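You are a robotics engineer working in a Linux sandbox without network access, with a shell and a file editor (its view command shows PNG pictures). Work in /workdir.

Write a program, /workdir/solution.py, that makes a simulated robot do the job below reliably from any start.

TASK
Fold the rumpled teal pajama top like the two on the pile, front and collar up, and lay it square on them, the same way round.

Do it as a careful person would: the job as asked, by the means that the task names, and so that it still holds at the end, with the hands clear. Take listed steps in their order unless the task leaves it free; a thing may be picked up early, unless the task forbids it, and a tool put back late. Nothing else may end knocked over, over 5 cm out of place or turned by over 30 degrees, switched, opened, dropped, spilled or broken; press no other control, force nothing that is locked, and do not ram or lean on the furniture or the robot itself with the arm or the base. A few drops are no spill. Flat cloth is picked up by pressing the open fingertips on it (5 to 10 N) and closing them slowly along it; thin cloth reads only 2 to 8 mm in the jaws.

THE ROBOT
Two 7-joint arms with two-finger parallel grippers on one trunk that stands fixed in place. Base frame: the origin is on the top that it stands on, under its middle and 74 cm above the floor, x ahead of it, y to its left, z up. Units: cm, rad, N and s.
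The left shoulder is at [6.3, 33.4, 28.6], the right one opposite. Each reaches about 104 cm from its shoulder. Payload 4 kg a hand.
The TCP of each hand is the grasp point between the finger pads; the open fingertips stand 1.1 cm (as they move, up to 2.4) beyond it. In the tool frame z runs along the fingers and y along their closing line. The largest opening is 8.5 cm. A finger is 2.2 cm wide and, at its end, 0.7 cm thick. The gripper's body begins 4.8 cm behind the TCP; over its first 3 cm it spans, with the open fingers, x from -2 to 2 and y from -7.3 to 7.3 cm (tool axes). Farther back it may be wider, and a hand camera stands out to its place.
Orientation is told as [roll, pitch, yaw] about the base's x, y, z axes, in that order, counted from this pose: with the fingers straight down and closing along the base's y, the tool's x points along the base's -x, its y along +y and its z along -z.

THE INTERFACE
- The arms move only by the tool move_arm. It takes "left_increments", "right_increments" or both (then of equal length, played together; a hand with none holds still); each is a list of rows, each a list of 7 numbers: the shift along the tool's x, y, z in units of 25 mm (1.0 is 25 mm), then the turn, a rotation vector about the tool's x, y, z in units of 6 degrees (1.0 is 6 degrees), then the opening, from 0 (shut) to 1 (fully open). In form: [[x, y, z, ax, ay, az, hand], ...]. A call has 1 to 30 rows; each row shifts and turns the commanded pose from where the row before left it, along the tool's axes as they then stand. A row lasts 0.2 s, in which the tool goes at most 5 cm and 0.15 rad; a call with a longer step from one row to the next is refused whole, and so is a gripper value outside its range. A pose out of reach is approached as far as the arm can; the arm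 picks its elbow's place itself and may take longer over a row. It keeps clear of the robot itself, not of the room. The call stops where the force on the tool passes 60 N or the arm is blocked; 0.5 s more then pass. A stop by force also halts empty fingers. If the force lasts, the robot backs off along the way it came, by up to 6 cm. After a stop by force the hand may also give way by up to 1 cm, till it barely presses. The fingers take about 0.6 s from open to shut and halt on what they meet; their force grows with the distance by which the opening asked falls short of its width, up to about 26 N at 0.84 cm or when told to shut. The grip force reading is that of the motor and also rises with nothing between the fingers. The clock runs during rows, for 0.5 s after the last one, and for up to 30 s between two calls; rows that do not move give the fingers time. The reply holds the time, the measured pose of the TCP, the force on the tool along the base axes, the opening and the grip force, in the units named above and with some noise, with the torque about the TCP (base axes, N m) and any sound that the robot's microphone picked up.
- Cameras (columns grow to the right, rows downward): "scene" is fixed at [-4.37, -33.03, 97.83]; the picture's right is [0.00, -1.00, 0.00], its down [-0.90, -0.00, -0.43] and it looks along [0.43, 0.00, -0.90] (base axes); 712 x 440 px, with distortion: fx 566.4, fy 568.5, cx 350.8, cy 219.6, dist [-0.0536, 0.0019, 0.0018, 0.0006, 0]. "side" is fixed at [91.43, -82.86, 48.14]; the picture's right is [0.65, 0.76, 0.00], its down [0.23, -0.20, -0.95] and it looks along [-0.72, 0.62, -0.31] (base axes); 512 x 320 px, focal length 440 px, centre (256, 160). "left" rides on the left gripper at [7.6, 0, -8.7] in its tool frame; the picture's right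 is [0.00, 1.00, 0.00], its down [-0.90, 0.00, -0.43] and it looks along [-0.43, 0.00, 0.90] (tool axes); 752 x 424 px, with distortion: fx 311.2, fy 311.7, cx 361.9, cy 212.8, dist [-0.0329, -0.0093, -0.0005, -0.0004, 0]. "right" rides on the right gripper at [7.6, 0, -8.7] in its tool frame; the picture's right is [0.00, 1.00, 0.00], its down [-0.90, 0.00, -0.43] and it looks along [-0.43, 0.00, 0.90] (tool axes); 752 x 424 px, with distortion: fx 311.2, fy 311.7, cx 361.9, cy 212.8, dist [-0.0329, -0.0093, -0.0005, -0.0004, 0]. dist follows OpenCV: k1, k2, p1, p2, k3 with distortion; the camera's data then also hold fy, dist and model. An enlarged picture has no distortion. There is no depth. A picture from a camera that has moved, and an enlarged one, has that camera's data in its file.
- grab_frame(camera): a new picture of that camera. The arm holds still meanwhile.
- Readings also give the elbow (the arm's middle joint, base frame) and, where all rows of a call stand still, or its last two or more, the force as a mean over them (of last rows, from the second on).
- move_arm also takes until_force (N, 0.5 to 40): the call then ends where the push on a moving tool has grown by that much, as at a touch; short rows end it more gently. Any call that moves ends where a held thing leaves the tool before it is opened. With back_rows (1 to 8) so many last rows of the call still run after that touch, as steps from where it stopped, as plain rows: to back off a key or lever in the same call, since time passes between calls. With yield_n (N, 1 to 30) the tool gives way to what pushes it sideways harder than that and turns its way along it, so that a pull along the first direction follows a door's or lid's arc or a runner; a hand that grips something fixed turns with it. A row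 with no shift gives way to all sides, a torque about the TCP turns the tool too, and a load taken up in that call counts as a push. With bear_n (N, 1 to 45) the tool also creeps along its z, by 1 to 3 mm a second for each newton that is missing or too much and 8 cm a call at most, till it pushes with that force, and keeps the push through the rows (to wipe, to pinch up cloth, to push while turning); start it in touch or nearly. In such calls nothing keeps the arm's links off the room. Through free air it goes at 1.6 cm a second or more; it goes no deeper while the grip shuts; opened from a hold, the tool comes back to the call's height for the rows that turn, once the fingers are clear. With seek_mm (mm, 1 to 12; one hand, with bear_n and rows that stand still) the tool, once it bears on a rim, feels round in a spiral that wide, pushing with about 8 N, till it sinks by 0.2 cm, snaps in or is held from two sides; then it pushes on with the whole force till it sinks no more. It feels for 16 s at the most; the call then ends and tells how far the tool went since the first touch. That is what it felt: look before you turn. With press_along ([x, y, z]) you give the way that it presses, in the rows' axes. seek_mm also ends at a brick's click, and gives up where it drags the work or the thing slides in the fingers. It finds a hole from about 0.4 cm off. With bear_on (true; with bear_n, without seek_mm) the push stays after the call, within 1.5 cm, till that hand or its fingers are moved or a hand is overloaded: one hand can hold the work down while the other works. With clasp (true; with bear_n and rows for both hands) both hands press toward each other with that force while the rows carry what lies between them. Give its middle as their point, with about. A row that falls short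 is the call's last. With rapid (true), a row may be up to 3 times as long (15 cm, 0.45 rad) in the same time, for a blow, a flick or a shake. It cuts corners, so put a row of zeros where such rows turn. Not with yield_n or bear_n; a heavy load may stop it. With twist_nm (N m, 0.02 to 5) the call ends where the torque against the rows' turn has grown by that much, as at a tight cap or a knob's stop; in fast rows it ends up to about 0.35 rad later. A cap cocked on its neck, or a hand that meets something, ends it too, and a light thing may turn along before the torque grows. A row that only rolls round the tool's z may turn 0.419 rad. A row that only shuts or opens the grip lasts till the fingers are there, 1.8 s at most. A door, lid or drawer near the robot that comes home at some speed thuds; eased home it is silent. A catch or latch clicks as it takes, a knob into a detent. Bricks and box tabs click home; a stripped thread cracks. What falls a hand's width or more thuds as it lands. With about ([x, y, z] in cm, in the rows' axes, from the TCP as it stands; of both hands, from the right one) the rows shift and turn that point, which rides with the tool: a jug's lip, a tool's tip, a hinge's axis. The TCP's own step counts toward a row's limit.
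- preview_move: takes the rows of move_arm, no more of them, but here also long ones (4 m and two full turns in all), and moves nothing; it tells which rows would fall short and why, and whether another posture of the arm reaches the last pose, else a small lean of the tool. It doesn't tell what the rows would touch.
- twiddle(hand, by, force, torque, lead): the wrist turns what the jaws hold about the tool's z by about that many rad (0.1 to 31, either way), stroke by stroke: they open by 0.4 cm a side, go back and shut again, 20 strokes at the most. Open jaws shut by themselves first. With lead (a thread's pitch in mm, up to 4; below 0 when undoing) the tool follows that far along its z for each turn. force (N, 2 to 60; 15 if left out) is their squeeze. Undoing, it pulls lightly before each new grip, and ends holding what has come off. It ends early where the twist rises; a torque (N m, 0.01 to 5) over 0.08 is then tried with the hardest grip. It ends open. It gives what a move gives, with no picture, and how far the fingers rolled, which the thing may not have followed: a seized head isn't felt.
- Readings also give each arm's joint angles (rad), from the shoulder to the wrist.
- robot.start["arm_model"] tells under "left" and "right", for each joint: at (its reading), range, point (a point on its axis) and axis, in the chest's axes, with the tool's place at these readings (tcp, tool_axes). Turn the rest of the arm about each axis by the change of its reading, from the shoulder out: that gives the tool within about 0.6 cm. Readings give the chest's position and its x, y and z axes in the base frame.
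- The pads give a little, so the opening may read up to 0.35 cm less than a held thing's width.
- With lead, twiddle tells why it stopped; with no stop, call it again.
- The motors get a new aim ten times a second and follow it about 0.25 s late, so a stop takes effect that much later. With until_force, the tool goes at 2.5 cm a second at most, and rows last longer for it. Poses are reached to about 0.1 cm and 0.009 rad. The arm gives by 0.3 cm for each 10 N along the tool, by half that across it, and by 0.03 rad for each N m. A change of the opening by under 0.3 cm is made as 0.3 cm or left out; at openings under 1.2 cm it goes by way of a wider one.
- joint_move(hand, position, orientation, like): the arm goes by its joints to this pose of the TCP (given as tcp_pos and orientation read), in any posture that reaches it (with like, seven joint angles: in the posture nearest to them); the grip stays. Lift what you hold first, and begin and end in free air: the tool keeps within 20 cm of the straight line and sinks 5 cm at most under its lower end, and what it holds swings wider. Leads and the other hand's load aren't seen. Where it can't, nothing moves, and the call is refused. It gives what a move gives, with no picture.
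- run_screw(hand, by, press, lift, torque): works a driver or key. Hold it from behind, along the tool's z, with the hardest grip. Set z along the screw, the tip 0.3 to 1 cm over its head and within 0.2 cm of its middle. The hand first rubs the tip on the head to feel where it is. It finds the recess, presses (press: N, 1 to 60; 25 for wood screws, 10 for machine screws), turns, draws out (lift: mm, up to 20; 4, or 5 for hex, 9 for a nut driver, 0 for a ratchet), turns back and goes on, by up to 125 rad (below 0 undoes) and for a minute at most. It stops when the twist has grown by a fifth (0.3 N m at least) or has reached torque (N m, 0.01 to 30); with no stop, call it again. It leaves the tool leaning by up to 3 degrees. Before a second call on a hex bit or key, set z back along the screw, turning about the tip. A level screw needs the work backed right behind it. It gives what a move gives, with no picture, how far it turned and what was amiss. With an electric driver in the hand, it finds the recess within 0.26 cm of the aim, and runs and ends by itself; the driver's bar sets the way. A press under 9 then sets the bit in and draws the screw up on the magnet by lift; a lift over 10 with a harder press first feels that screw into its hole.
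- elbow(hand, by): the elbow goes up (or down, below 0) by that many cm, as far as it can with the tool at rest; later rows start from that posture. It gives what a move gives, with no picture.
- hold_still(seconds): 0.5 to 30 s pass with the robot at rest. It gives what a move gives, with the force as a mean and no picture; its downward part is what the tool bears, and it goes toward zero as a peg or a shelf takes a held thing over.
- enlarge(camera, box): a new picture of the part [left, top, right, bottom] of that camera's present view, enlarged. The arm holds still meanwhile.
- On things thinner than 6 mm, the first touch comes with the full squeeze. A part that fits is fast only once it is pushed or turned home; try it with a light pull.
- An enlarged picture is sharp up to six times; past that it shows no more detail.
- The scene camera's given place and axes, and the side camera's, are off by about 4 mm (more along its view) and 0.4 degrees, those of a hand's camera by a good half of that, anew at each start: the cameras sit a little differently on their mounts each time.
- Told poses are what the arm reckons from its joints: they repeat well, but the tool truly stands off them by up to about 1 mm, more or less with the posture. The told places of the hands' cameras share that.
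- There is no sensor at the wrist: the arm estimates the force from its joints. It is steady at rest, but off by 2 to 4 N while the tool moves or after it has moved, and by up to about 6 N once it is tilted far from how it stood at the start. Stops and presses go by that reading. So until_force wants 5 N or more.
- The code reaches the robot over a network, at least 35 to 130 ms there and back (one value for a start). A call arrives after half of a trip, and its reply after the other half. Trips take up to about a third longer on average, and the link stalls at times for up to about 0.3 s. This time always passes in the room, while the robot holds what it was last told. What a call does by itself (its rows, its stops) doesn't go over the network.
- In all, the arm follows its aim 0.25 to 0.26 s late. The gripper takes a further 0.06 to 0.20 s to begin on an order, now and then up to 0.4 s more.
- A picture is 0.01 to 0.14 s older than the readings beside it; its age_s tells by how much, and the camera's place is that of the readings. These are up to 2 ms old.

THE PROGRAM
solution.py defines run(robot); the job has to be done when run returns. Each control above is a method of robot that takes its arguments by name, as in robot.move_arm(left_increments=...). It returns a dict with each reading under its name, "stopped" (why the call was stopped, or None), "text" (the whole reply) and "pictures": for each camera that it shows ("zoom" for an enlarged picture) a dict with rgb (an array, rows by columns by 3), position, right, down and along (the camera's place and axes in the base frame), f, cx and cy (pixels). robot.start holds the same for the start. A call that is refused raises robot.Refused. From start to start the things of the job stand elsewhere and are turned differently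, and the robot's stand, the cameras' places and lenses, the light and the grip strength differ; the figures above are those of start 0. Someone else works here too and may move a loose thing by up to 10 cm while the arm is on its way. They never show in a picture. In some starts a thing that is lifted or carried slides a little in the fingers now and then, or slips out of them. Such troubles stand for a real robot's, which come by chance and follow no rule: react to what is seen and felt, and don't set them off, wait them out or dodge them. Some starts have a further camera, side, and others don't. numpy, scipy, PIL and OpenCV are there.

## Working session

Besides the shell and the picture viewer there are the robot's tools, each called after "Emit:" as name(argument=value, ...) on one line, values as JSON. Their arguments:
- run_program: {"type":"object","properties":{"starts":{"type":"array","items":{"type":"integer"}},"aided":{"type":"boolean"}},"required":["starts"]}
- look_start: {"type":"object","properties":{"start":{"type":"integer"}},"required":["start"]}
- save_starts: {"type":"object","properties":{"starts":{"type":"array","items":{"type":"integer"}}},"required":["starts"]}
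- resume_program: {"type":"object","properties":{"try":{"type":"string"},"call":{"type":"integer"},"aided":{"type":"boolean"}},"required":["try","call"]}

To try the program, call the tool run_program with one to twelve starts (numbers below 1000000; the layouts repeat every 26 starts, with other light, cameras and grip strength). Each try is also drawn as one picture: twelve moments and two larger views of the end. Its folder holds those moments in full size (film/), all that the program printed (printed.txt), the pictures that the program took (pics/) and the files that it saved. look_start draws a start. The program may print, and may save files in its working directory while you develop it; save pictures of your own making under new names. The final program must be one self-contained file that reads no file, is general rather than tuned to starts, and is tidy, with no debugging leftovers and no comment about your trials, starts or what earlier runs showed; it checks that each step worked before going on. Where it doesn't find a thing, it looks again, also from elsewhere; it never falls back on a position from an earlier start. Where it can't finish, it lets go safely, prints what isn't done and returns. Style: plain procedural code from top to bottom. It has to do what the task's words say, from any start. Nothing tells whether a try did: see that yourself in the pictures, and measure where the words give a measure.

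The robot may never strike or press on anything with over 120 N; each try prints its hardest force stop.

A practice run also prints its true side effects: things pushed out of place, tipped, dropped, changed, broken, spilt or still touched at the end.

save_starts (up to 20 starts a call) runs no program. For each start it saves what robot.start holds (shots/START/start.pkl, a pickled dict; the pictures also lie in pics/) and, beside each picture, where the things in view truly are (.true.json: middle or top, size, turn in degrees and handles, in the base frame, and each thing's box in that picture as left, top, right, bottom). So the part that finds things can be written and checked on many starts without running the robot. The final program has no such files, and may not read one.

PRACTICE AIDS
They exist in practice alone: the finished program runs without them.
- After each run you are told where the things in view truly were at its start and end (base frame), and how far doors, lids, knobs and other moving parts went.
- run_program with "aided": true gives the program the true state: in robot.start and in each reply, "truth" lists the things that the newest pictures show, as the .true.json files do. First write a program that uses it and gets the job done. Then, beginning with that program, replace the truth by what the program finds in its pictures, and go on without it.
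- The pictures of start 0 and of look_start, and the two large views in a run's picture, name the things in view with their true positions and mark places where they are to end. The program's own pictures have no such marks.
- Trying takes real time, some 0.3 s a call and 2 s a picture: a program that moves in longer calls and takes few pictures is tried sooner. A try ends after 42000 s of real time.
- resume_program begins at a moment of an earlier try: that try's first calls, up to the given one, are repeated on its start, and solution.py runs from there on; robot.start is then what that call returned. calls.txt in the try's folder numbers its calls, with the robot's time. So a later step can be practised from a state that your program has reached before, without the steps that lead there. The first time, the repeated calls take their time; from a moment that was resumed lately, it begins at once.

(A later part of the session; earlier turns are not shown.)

View /tmp/a.jpg

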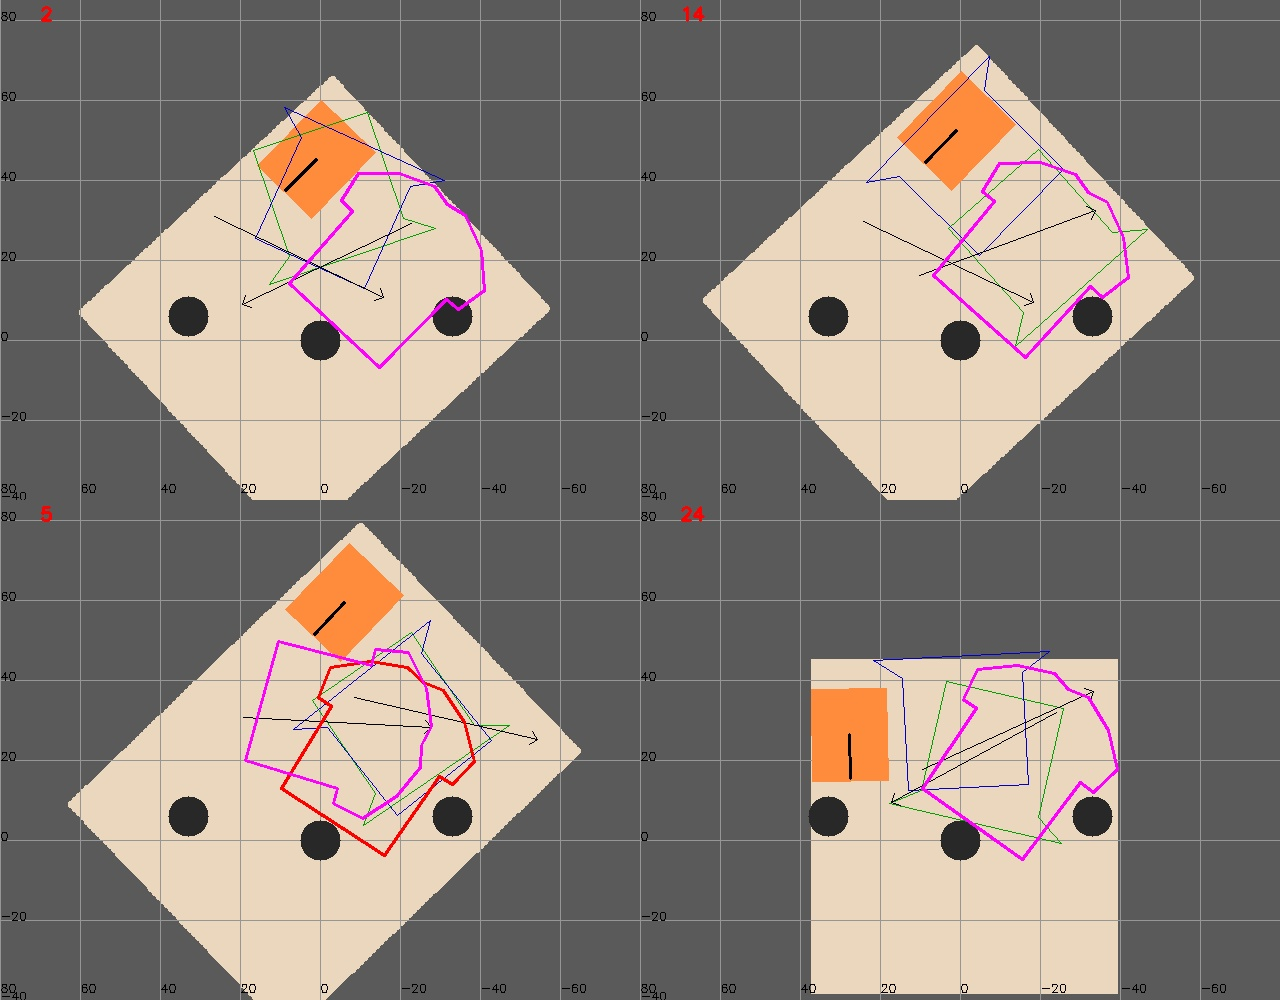

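```bash
cd /workdir/dev; wc -l *.py; cat core.py see.py
```

```text
   115 act.py
    12 acts.py
     6 addside.py
    19 build.py
    10 cling.py
   221 core.py
    10 cut.py
    37 dbg.py
    10 ed.py
    48 exp.py
    10 extra.py
    20 lay.py
   163 lib.py
   166 lib_old.py
    37 mock.py
    16 mosaic.py
   255 plan.py
    26 pst.py
   274 see.py
    32 seq.py
    11 show.py
   361 steps.py
    14 t1.py
    15 t10.py
    22 t11.py
    13 t12.py
    17 t13.py
    17 t14.py
    29 t15.py
    20 t2.py
    15 t3.py
    18 t4.py
    17 t5.py
    16 t6.py
     6 t7.py
    20 t8.py
     8 t9.py
    14 tops.py
    16 tw.py
    23 viz.py
    32 x1.py
    32 x2.py
    32 x_full.py
    17 xh.py
  2272 total
from functools import lru_cache
from itertools import combinations, permutations
from types import SimpleNamespace

import cv2
import numpy as np
from numpy.linalg import norm
from scipy import ndimage
from scipy.optimize import least_squares
from scipy.spatial.transform import Rotation

HANDS = ("left", "right")
OTHER = {"left": "right", "right": "left"}
SHOULDER = {"left": np.array([6.0, 33.0, 28.6]), "right": np.array([6.0, -33.0, 28.6])}
FEET = (np.zeros(2), SHOULDER["left"][:2], SHOULDER["right"][:2])
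BRACKET, MAST_SLOPE = np.array([5.0, 0.0, 10.0]), np.array([-0.23, 0.0])
UPPER_ARM, FOREARM, HAND, TIP = 42.1, 31.4, 33.3, 2.33
DOWN = np.diag([-1.0, 1.0, -1.0])
OPEN, HOVER = 8.5, 11


def unit(v):
    return np.asarray(v, float) / max(norm(v), 1e-9)


def way(degrees):
    return np.stack([np.cos(np.radians(degrees)), np.sin(np.radians(degrees))], -1)


def angle(v):
    return np.degrees(np.arctan2(v[..., 1], v[..., 0]))


def nearest(a, reference, period=180):
    return (a - reference + period / 2) % period - period / 2 + reference


def bearing(hand, p):
    return angle(np.asarray(p[:2]) - SHOULDER[hand][:2])


def tool_axes(pose):
    lean = Rotation.from_rotvec([pose[6], -pose[5], 0], degrees=True)
    return (lean * Rotation.from_euler("z", pose[3], degrees=True)).as_matrix() @ DOWN


def tcp(pose):
    return pose[:3] - TIP * tool_axes(pose)[:, 2]


def read_pose(reply, hand, gap, yaw=None):
    axes = Rotation.from_euler("xyz", reply[hand + "_orientation"]).as_matrix() @ DOWN
    tip = np.array(reply[hand + "_tcp_pos"]) + TIP * axes[:, 2]
    lean = unit(axes[:2, 2]) * np.degrees(np.arccos(np.clip(-axes[2, 2], -1, 1)))
    upright = Rotation.from_rotvec([lean[1], -lean[0], 0], degrees=True).as_matrix().T @ axes @ DOWN
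    if yaw is None:
        roll = np.degrees(reply[hand + "_joint angles"][6])
        yaw = bearing(hand, tip) + 180 + (roll if hand == "right" else -roll)
    return np.array([*tip, nearest(angle(upright[:, 0]), yaw, 360), gap, *lean])


def arm_shape(hand, point, leans):
    """For each lean: how far the arm is past its limits, and points along its links."""
    size = np.radians(norm(leans, axis=1))[:, None]
    axis = np.hstack([np.radians(leans) * np.sinc(size / np.pi), -np.cos(size)])
    wrist = point[..., :3] - HAND * axis
    arm = wrist - SHOULDER[hand]
    span, out = norm(arm, axis=1), norm(arm[:, :2], axis=1) + 1e-6
    d = np.clip(span, 20, 73)
    rise = np.arctan2(out, arm[:, 2]) - np.arccos((d * d + UPPER_ARM**2 - FOREARM**2) / (2 * d * UPPER_ARM))
    elbow = SHOULDER[hand] + UPPER_ARM * np.column_stack([arm[:, :2] * (np.sin(rise) / out)[:, None], np.cos(rise)])
    bend = np.degrees(np.arccos(np.clip(np.sum((wrist - elbow) * axis, 1) / norm(wrist - elbow, axis=1), -1, 1)))
    links = [elbow + (SHOULDER[hand] - elbow) * t for t in (0.67, 0.33)] + [elbow + (wrist - elbow) * t for t in (0, 0.33, 0.67, 1)]
    links = np.stack(links + [point[..., :3] - axis * t for t in (23, 13)], 1)
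    mast = norm(links[..., :2] - (links[..., 2:] - BRACKET[2]) * MAST_SLOPE, axis=2).min(1)
    feet = np.minimum(*(norm(links[:, -3:, :2] - SHOULDER[h][:2], axis=2).min(1) for h in HANDS))
    joints = [26.5 - span, span - 70.5, (bend - 106) / 3, (abs(angle(arm)) - 165) / 3]
    return np.maximum.reduce(joints + [11 - mast, 9 - norm(links[:, -1] - BRACKET, axis=1), 14 - feet, 0 * span]), links


LEANS = np.array([[0, 0]] + [r * way(a) for r in range(5, 70, 5) for a in range(0, 360, 15)], float)


def choose_leans(points, before=None, level=False):
    """Leans that keep the arms within their limits and apart; and a cost, mostly the cm still amiss."""
    options, cost, links = {}, {}, {}
    for hand, point in points.items():
        options[hand] = np.outer(np.arange(-60, 61, 3.0), way(point[3])) if level else LEANS
        excess, links[hand] = arm_shape(hand, point, options[hand])
        if level:
            links[hand] = np.hstack([links[hand], arm_shape(hand, point[:3] + [0, 0, HOVER], options[hand])[1]])
        cost[hand] = np.sum(options[hand] ** 2, 1) / 400 + 5 * excess
        if before:
            cost[hand] += np.sum((options[hand] - before[hand]) ** 2, 1) / 400
    if len(points) == 1:
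        best = np.argmin(cost[hand])
        return {hand: options[hand][best]}, cost[hand][best] / 5
    few = {hand: np.argsort(cost[hand])[:80] for hand in HANDS}
    a, b = (links[hand][few[hand]].reshape(-1, 3) for hand in HANDS)
    apart = np.sqrt(np.maximum(np.sum(a * a, 1)[:, None] + np.sum(b * b, 1) - 2 * a @ b.T, 0))
    count = links["left"].shape[1]
    crowd = np.maximum(18 - apart.reshape(len(few["left"]), count, -1, count).min((1, 3)), 0)
    total = cost["left"][few["left"], None] + cost["right"][few["right"]] + 2 * crowd
    i, j = np.unravel_index(np.argmin(total), total.shape)
    best = {"left": few["left"][i], "right": few["right"][j]}
    return {h: options[h][best[h]] for h in HANDS}, total[i, j] / 5


def play(rig, poses):
    """Takes the hands through their lists of poses together. True if they got to the end."""
    goals = [dict(zip(poses, goal)) for goal in zip(*poses.values())]
    for _ in range(10):
        now = {hand: rig.pose[hand] for hand in poses}
        rows = {hand: [] for hand in poses}
        for _ in range(30):
            change = {hand: goals[0][hand] - now[hand] for hand in poses}
            parts = 1 + int(max(max(norm(c[:3]) / 4.5 + norm(c[5:]) / 90, (abs(c[3]) + norm(c[5:])) / 8) for c in change.values()))
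            for hand in poses:
                pose, axes = now[hand] + change[hand] / parts, tool_axes(now[hand])
                shift = axes.T @ (tcp(pose) - tcp(now[hand])) / 2.5
                spin = Rotation.from_matrix(axes.T @ tool_axes(pose)).as_rotvec(degrees=True) / 6
                rows[hand].append([*shift.tolist(), *spin.tolist(), float(np.clip(pose[4] / OPEN, 0, 1))])
                now[hand] = pose
            goals = goals[1:] if parts == 1 else goals
            if not goals:
                break
        rig.reply = rig.robot.move_arm(**{hand + "_increments": rows[hand] for hand in poses})
        real = {hand: read_pose(rig.reply, hand, now[hand][4], now[hand][3]) for hand in poses}
        if rig.reply["stopped"]:
            rig.pose.update({hand: shifted(real[hand], gap=0 if holds(rig, hand) else rig.reply[hand + "_finger_gap"]) for hand in poses})
            return False
        short = max(norm(real[hand][:3] - now[hand][:3]) for hand in poses) > 1.5
        rig.pose.update(real if short or "out of reach" in rig.reply["text"] else now)
        if not goals:
            return not short
    return False


def holds(rig, hand):
    return 0.06 < rig.reply[hand + "_finger_gap"] < 1.8 and rig.reply[hand + "_grasp_force"] > 1.5


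def glide(rig, paths):
    """Moves along lists of points [x, y, z, yaw, gap], with the leans that the arms need."""
    now = {hand: rig.pose[hand] for hand in paths}
    poses = {hand: [] for hand in paths}
    for k in range(len(next(iter(paths.values())))):
        start = {hand: now[hand][:5] for hand in paths}
        n = int(max(norm(paths[hand][k][:3] - start[hand][:3]) for hand in paths) / 13) + 1
        for i in range(1, n + 1):
            points = {hand: start[hand] + (paths[hand][k] - start[hand]) * i / n for hand in paths}
            leans, _ = choose_leans(points, {hand: now[hand][5:] for hand in paths})
            for hand in paths:
                now[hand] = np.array([*points[hand], *leans[hand]])
                now[hand][3] = np.clip(now[hand][3], *(bearing(hand, now[hand]) + [25, 335]))
                poses[hand].append(now[hand])
    return play(rig, poses)


def shifted(pose, shift=(0, 0), rise=0.0, gap=None):
    return pose + [shift[0], shift[1], rise, 0, 0 if gap is None else gap - pose[4], 0, 0]


def finger_yaw(hand, p, inward, turn=0):
    """The yaw that closes the fingers along `inward` and leaves the wrist room for a later turn."""
    return nearest(angle(inward) + 90, bearing(hand, p) + 180 - turn / 2)


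CAMERA_AT, CAMERA_TILT = np.array([7.6, 0.0, -8.7 - TIP]), 25.5


def view_pose(hand, target, height):
    """The pose from which the hand's camera has the target clear of the fingers, from as nearly above as it can."""
    out = way(bearing(hand, target))
    best = None
    for slant in np.arange(-24, 56, 2.0):
        pose = np.array([0, 0, 0, angle(out) + 180, OPEN, *(out * (slant - 11 + CAMERA_TILT))])
        pose[:3] = [*(target - out * height * np.tan(np.radians(slant))), height] - tool_axes(pose) @ CAMERA_AT
        cost = abs(slant) + 20 * arm_shape(hand, pose, pose[None, 5:])[0][0]
        if best is None or cost < best[0]:
            best = cost, pose
    return best[1]


def by_joints(rig, hand, pose):
    """Takes an empty hand to a pose by its joints, which also brings the elbow back up. False if there is no way."""
    side = 1 if hand == "right" else -1
    turn = bearing(hand, pose)
    like = [side * np.radians(turn), 0.3, 0, 1.5, 0, 1.0, side * np.radians(nearest(pose[3] - turn - 180, 0, 360))]
    orientation = Rotation.from_matrix(tool_axes(pose) @ DOWN).as_euler("xyz")
    try:
        rig.reply = rig.robot.joint_move(hand=hand, position=tcp(pose).tolist(), orientation=orientation.tolist(), like=[float(q) for q in like])
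    except rig.robot.Refused:
        return False
    rig.pose[hand] = np.array([*pose[:3], nearest(pose[3], turn + 180, 360), rig.pose[hand][4], *pose[5:]])
    if rig.reply["stopped"]:
        rig.pose[hand] = read_pose(rig.reply, hand, rig.pose[hand][4])
    return not rig.reply["stopped"]


def tucked(hand, toward):
    """A pose close to the shoulder, in which the arm can turn past the mast and the other arm."""
    turn = np.clip(bearing(hand, toward), -160, 160)
    return np.array([*(SHOULDER[hand][:2] + 19 * way(turn)), 32, turn + 180, OPEN, 0, 0])


def swing(rig, hand, pose):
    """Takes an empty hand to a pose, if need be by drawing the arm in first or from beside. False if there is no way."""
    beside = shifted(pose, 14 * unit(pose[:2] - rig.pose[OTHER[hand]][:2]), 5)
    for detour in ([], [tucked(hand, rig.pose[hand]), tucked(hand, pose)]):
        for stop in detour:
            by_joints(rig, hand, stop)
        if by_joints(rig, hand, pose):
            return True
        if by_joints(rig, hand, beside):
            break
    return play(rig, {hand: [pose]})


def note(rig, *a):  #dbg
    rig.robot.say(">>", *[np.round(x, 2) if isinstance(x, (float, np.ndarray)) else x for x in a])  #dbg
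from core import *
from scipy import ndimage
from scipy.optimize import least_squares
#---
SCALE, ORIGIN = 3, np.array([-60.0, -110.0])
GRID = np.stack(np.mgrid[0:540, 0:660], -1) / SCALE + ORIGIN
PILE_TOP, PILE_SEEN, FOLDED, NECK_RISE = 4.2, (17.7, 21.3), (18.9, 22.9), 1.0


def at(frame, points):
    """Base coordinates of points [across, along] of a frame [x, y, heading]."""
    frame, points = np.asarray(frame, float), np.asarray(points, float)
    return frame[..., :2] + points[..., :1] * way(frame[..., 2] - 90) + points[..., 1:] * way(frame[..., 2])


def within(frame, points):
    return (points - frame[:2]) @ np.transpose([way(frame[2] - 90), way(frame[2])])


def line(corners, step=1.0):
    corners = np.asarray(corners, float)
    legs = [np.linspace(a, b, int(norm(b - a) / step) + 2)[:-1] for a, b in zip(corners, corners[1:])]
    return np.vstack(legs + [corners[-1:]])


def box(width, length):
    return np.array([[-1, -1], [1, -1], [1, 1], [-1, 1], [-1, -1]]) * [width / 2, length / 2]


def sample(field, points):
    return ndimage.map_coordinates(field, np.moveaxis((points - ORIGIN) * SCALE, -1, 0), order=1, mode="nearest")


def paint(corners):
    cells = np.round((corners - ORIGIN)[:, ::-1] * SCALE * 8).astype(np.int32)
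    return cv2.fillPoly(np.zeros(GRID.shape[:2], np.uint8), [cells], 1, shift=3) > 0


def distance(mask):
    """How far each cell is outside the mask, in cm; below zero inside it."""
    outside, inside = (cv2.distanceTransform(m.astype(np.uint8), cv2.DIST_L2, 5) for m in (~mask, mask))
    return np.clip(np.where(mask, 0.5 - inside, outside - 0.5) / SCALE, -300, 300)


def grow(mask, cm):
    return distance(mask) < cm


def blur(field, cm):
    return cv2.GaussianBlur(field.astype(np.float32), (0, 0), cm * SCALE)


def largest(mask):
    labels, count = ndimage.label(mask)
    return ndimage.binary_fill_holes(labels == np.argmax(np.bincount(labels[mask]))) if count else mask


def area(mask):
    return mask.sum() / SCALE**2


def outline(mask):
    contours, _ = cv2.findContours(mask.astype(np.uint8), cv2.RETR_EXTERNAL, cv2.CHAIN_APPROX_NONE)
    return max(contours, key=len)[:, 0, ::-1] / SCALE + ORIGIN


def overhead(picture, z):
    """A hand's picture redrawn from above for things at height z, and how steeply it sees each cell (0: not at all)."""
    ray = np.dstack([GRID, np.full(GRID.shape[:2], z)]) - picture["position"]
    depth = np.maximum(ray @ picture["along"], 1)
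    x, y = ray @ picture["right"] / depth, ray @ picture["down"] / depth
    k1, k2, p1, p2, k3 = picture.get("dist", np.zeros(5))
    r = x * x + y * y
    bend = 1 + r * (k1 + r * (k2 + r * k3))
    u = picture["cx"] + picture["f"] * (x * bend + 2 * p1 * x * y + p2 * (r + 2 * x * x))
    v = picture["cy"] + picture.get("fy", picture["f"]) * (y * bend + 2 * p2 * x * y + p1 * (r + 2 * y * y))
    rows, columns = picture["rgb"].shape[:2]
    past_fingers = y < np.interp(abs(x), [0.29, 0.31, 0.47, 0.7], [0.6, 0.12, 0.12, 0.4])
    seen = past_fingers & (r < 2) & (u > 2) & (u < columns - 3) & (v > 2) & (v < rows - 3)
    seen &= ~robot_shadow(picture["position"], z)
    rgb = cv2.remap(picture["rgb"], u.astype(np.float32), v.astype(np.float32), cv2.INTER_LINEAR)
    return np.log(rgb.astype(np.float32) + 4), seen * -ray[..., 2] / norm(ray, axis=2)


def robot_shadow(eye, z):
    """The cells at height z that the robot's mast or the feet of its arms hide from the eye."""
    parts = [((0, 0, 0), (0, 0, 5), 5.2), ((-8.5, 0, 10), (6.5, 0, 10), 3.6), ((0, 0, 10), (*(80 * MAST_SLOPE), 90), 2.6)]
    parts += [((*foot, 0), (*foot, 90), 5) for foot in FEET[1:]]
    shadow = np.zeros(GRID.shape[:2], np.uint8)
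    for start, end, radius in parts:
        for point in line([start, end]):
            if point[2] < eye[2] - 8:
                scale = SCALE * (eye[2] - z) / (eye[2] - point[2])
                row, column = SCALE * (eye[:2] - ORIGIN) + scale * (point[:2] - eye[:2])
                cv2.circle(shadow, (round(column), round(row)), round(scale * radius), 1, -1)
    return shadow > 0


def is_teal(colour):
    red, green, blue = np.moveaxis(colour, -1, 0)
    return (green > red + 0.1) & (blue > red) & (green > blue - 0.25) & (green > 3.2)


def best_run(values):
    total = np.concatenate([[0], np.cumsum(values)])
    last = np.argmax(total - np.minimum.accumulate(total))
    return slice(last - np.argmin(total[last::-1]), last)


def find_table(pictures):
    """The rectangle that best holds the smooth, wood-coloured cells."""
    light, seen = [], []
    for picture in pictures:
        colour, steep = overhead(picture, 0)
        red, blue = blur(colour[..., 0] - colour[..., 1], 0.5), blur(colour[..., 2] - colour[..., 1], 0.5)
        gx, gy = np.gradient(blur(colour[..., 1], 0.4), 1 / SCALE)
        xx, xy, yy = blur(gx * gx, 1), blur(gx * gy, 1), blur(gy * gy, 1)
        mottle = (xx + yy - np.hypot(xx - yy, 2 * xy)) / 2
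        wood = (mottle < 0.028**2) & (red > -0.02) & (red < 0.45) & (blue < -0.06) & (blue > -0.8) & (steep > 0.55)
        light.append(np.where(wood, colour[..., 1], 0))
        cloth = grow(blur(is_teal(colour) & (red < -0.25), 2) > 0.6, 4)
        seen.append((steep > 0.55) & ~cloth)
    light = np.array(light)
    votes = np.sum(np.where(light > np.percentile(light[light > 0], 70) - 0.42, 1.5, -1) * seen, 0)
    votes = np.clip(2 * votes[::3, ::3], -1, 1.5).ravel()
    best = None
    for heading in range(90):
        frame = np.array([0, 0, heading])
        cells = np.histogram2d(*within(frame, GRID[::3, ::3].reshape(-1, 2)).T, 340, [[-170, 170]] * 2, weights=votes)[0]
        along = slice(170, 200)
        for _ in range(3):
            across = best_run(cells[:, along].sum(1))
            along = best_run(cells[across].sum(0))
        if best is None or cells[across, along].sum() > best[0]:
            a, b = [across.start - 170, across.stop - 170], [along.start - 170, along.stop - 170]
            best = cells[across, along].sum(), at(frame, [[a[i], b[j]] for i, j in ((0, 0), (1, 0), (1, 1), (0, 1))])
    return grow(paint(best[1]), 0.5)


def fit(field, shape, guess):
    """The frame that lays the shape's points best on the zero line of a distance field."""
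    return least_squares(lambda frame: sample(field, at(frame, shape)), guess, loss="cauchy", f_scale=0.8, x_scale=[1, 1, 4]).x


def misfit(field, shape, frame):
    return np.minimum(abs(sample(field, at(frame, shape))), 4).mean()


def redness(picture, table):
    """How much redder than the wood each cell on the table is at the pile's height; nan where it is not seen."""
    colour, steep = overhead(picture, PILE_TOP - 0.4)
    red = blur(colour @ [1, -0.7, 0], 0.3)
    seen = (steep > 0.55) & table
    wood = red[seen & (colour[..., 0] > colour[..., 2])]
    return np.where(seen, red - np.median(wood) if len(wood) > 3000 else 0, np.nan)


def spot_pile(pictures, table, ruled_out):
    red = np.array([redness(picture, table) for picture in pictures])
    red = np.nansum(np.clip(red, 0, 0.15), 0) / np.maximum(np.isfinite(red).sum(0), 1)
    return GRID.reshape(-1, 2)[np.argmax(blur(red, 5) * ~ruled_out)]


def find_pile(picture, table, near):
    """The frame of the pile's upper top, heading toward its collar; None if it isn't plainly there."""
    red = redness(picture, table)
    away = norm(GRID - near, axis=2)
    inner, outer = red[(away < 11) & (red > -0.15)], red[(away > 17) & (away < 28) & (red > -0.15)]
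    if min(len(inner), len(outer)) < 500:
        return None
    orange = red > 0.45 * np.percentile(inner, 60) + 0.55 * np.median(outer)
    top = largest(grow(~grow(~orange, 0.8), 0.8) & (away < 28))
    top = largest(~grow(~grow(top, 2.5), 2.5))
    whale = largest(~grow(~(top & ~orange), 1))
    if not 250 < area(top) < 480 or area(whale) < 8:
        return None
    middle, field, shape = GRID[top].mean(0), distance(top), line(box(*PILE_SEEN))
    heading = angle(middle - GRID[whale].mean(0))
    frame = min((fit(field, shape, [*middle, heading + turn]) for turn in (-15, 15)), key=lambda f: misfit(field, shape, f))
    if misfit(field, shape, frame) > 0.8 or abs(frame[2] - heading) > 40:
        return None
    return np.array([*at(frame, [0, NECK_RISE / 2]), frame[2]])


def find_top(pictures, table, z):
    """The teal top's outline and print, and the points at which it runs out of sight; None if it isn't seen."""
    colour, steep = overhead(pictures[0], z)
    for picture in pictures[1:]:
        other, steeper = overhead(picture, z)
        colour, steep = np.where((steeper > steep)[..., None], other, colour), np.maximum(steep, steeper)
    teal = (blur(is_teal(colour), 0.3) > 0.5) & (steep > 0.5) & grow(table, 3)
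    core = largest(teal & (colour[..., 1] > colour[..., 0] + 0.25) & table)
    if area(core) < 60:
        return None
    near = ndimage.binary_propagation(core, mask=grow(teal, 1.2))
    mask = largest(~grow(~grow(teal & near, 1.2), 1.2))
    white = (steep > 0.5) & ~teal & (colour[..., 0] > np.median(colour[core][:, 0]) + 0.35)
    rim = outline(mask)
    unseen = distance(steep <= 0.5)
    cut = rim[sample(unseen, rim) < 1]
    field = np.where((unseen < 1) & ~mask, 0, distance(mask))
    return SimpleNamespace(mask=mask, field=field, rim=rim, middle=GRID[mask].mean(0), white=white.astype(float), cut=cut, picture=pictures[0])


def inward(top, point, radius=4.0):
    """The way from a point of the outline into the cloth, and how much of the circle round it is cloth."""
    ring = np.array([r * way(a) for r in np.linspace(1, radius, 6) for a in range(0, 360, 10)])
    inside = sample(top.field, point + ring) < 0
    return unit(ring[inside].sum(0)), inside.mean()


def edge_along(top, start, direction):
    """Where a line from inside the cloth leaves it."""
    points = start + np.outer(np.arange(0, 40, 0.1), direction)
    return points[np.argmax(sample(top.field, points) >= 0)]


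def fit_box(top, guess, size):
    """The frame and the size of the rectangle that fits the outline."""
    shape = line(box(1, 1), 0.05)
    found = least_squares(lambda v: sample(top.field, at(v, shape * v[3:])), [*guess, *size],
                          loss="cauchy", f_scale=0.6, x_scale=[1, 1, 4, 1, 1]).x
    return found[:3], found[3:]


WHALE = range(25, 29)
HEM = line([(-15.9, 20), (-15.4, 0), (15.4, 0), (15.9, 20)])
SHOULDERS = line([(-14, 38.2), (-5.3, 42.5), (0, 41.4), (5.3, 42.5), (14, 38.2)])
SLEEVE_TOP = line([(13, 38.7), (18, 36.3)], 0.25)


def corners(top):
    return cv2.approxPolyDP(cv2.convexHull(top.rim.astype(np.float32)), 0.8, True)[:, 0].astype(float)


def find_hem(top):
    """The frame of the hem, heading toward the collar, if it and both sides lie straight; else None."""
    frames = []
    for p, q in permutations(corners(top), 2):
        heading = angle(q - p) + 90
        if abs(norm(q - p) - 30) < 6 and 9 < (top.middle - p) @ way(heading) < 26:
            frames.append(fit(top.field, HEM, [*(p + q) / 2, heading]))
    seen = distance(top.mask)
    frames = [frame for frame in frames if misfit(seen, HEM, frame) < (0.9 if area(top.mask) > 950 else 0.45) and within(frame, top.rim)[:, 1].min() > -2.5]
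    return min(frames, key=lambda frame: misfit(seen, HEM, frame), default=None)


def shows_print(top, frame, along):
    return sample(top.white, at(frame, [(a, b) for a in range(-4, 5) for b in along])).mean() > 0.3


def flat_frame(top, hem):
    """The frame of the top if its body lies flat from the corners of the hem to the shoulders; else None."""
    frame = fit(top.field, np.vstack([HEM, SHOULDERS]), hem)
    hem_corners = sample(top.field, at(frame, [(-15, 0.4), (15, 0.4)])).max()
    flat = max(misfit(top.field, shape, frame) for shape in (HEM, SHOULDERS)) < 1.1 and hem_corners < 2 and area(top.mask) > 1230
    return frame if flat else None


def shorter_sleeve(top, frame):
    across = within(frame, top.rim)[:, 0]
    return min(across.max(), -across.min())


def cuff_likeness(top, point):
    """Near 1 where a corner is one end of a straight edge as long as a cuff, with both its ends square; else 0."""
    best = 0
    for other in corners(top):
        if 6 < norm(other - point) < 11:
            middle, half = (point + other) / 2, norm(other - point) / 2 + 0.9
            frame = [*middle, nearest(angle(other - point) + 90, angle(top.middle - middle))]
            shape = np.array([(-half, 1.6), (half, 1.6), (-half / 2, 0), (0, 0), (half / 2, 0)])
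            best = max(best, 1 - abs(sample(top.field, at(frame, shape))).max() / 1.3)
    return best
```

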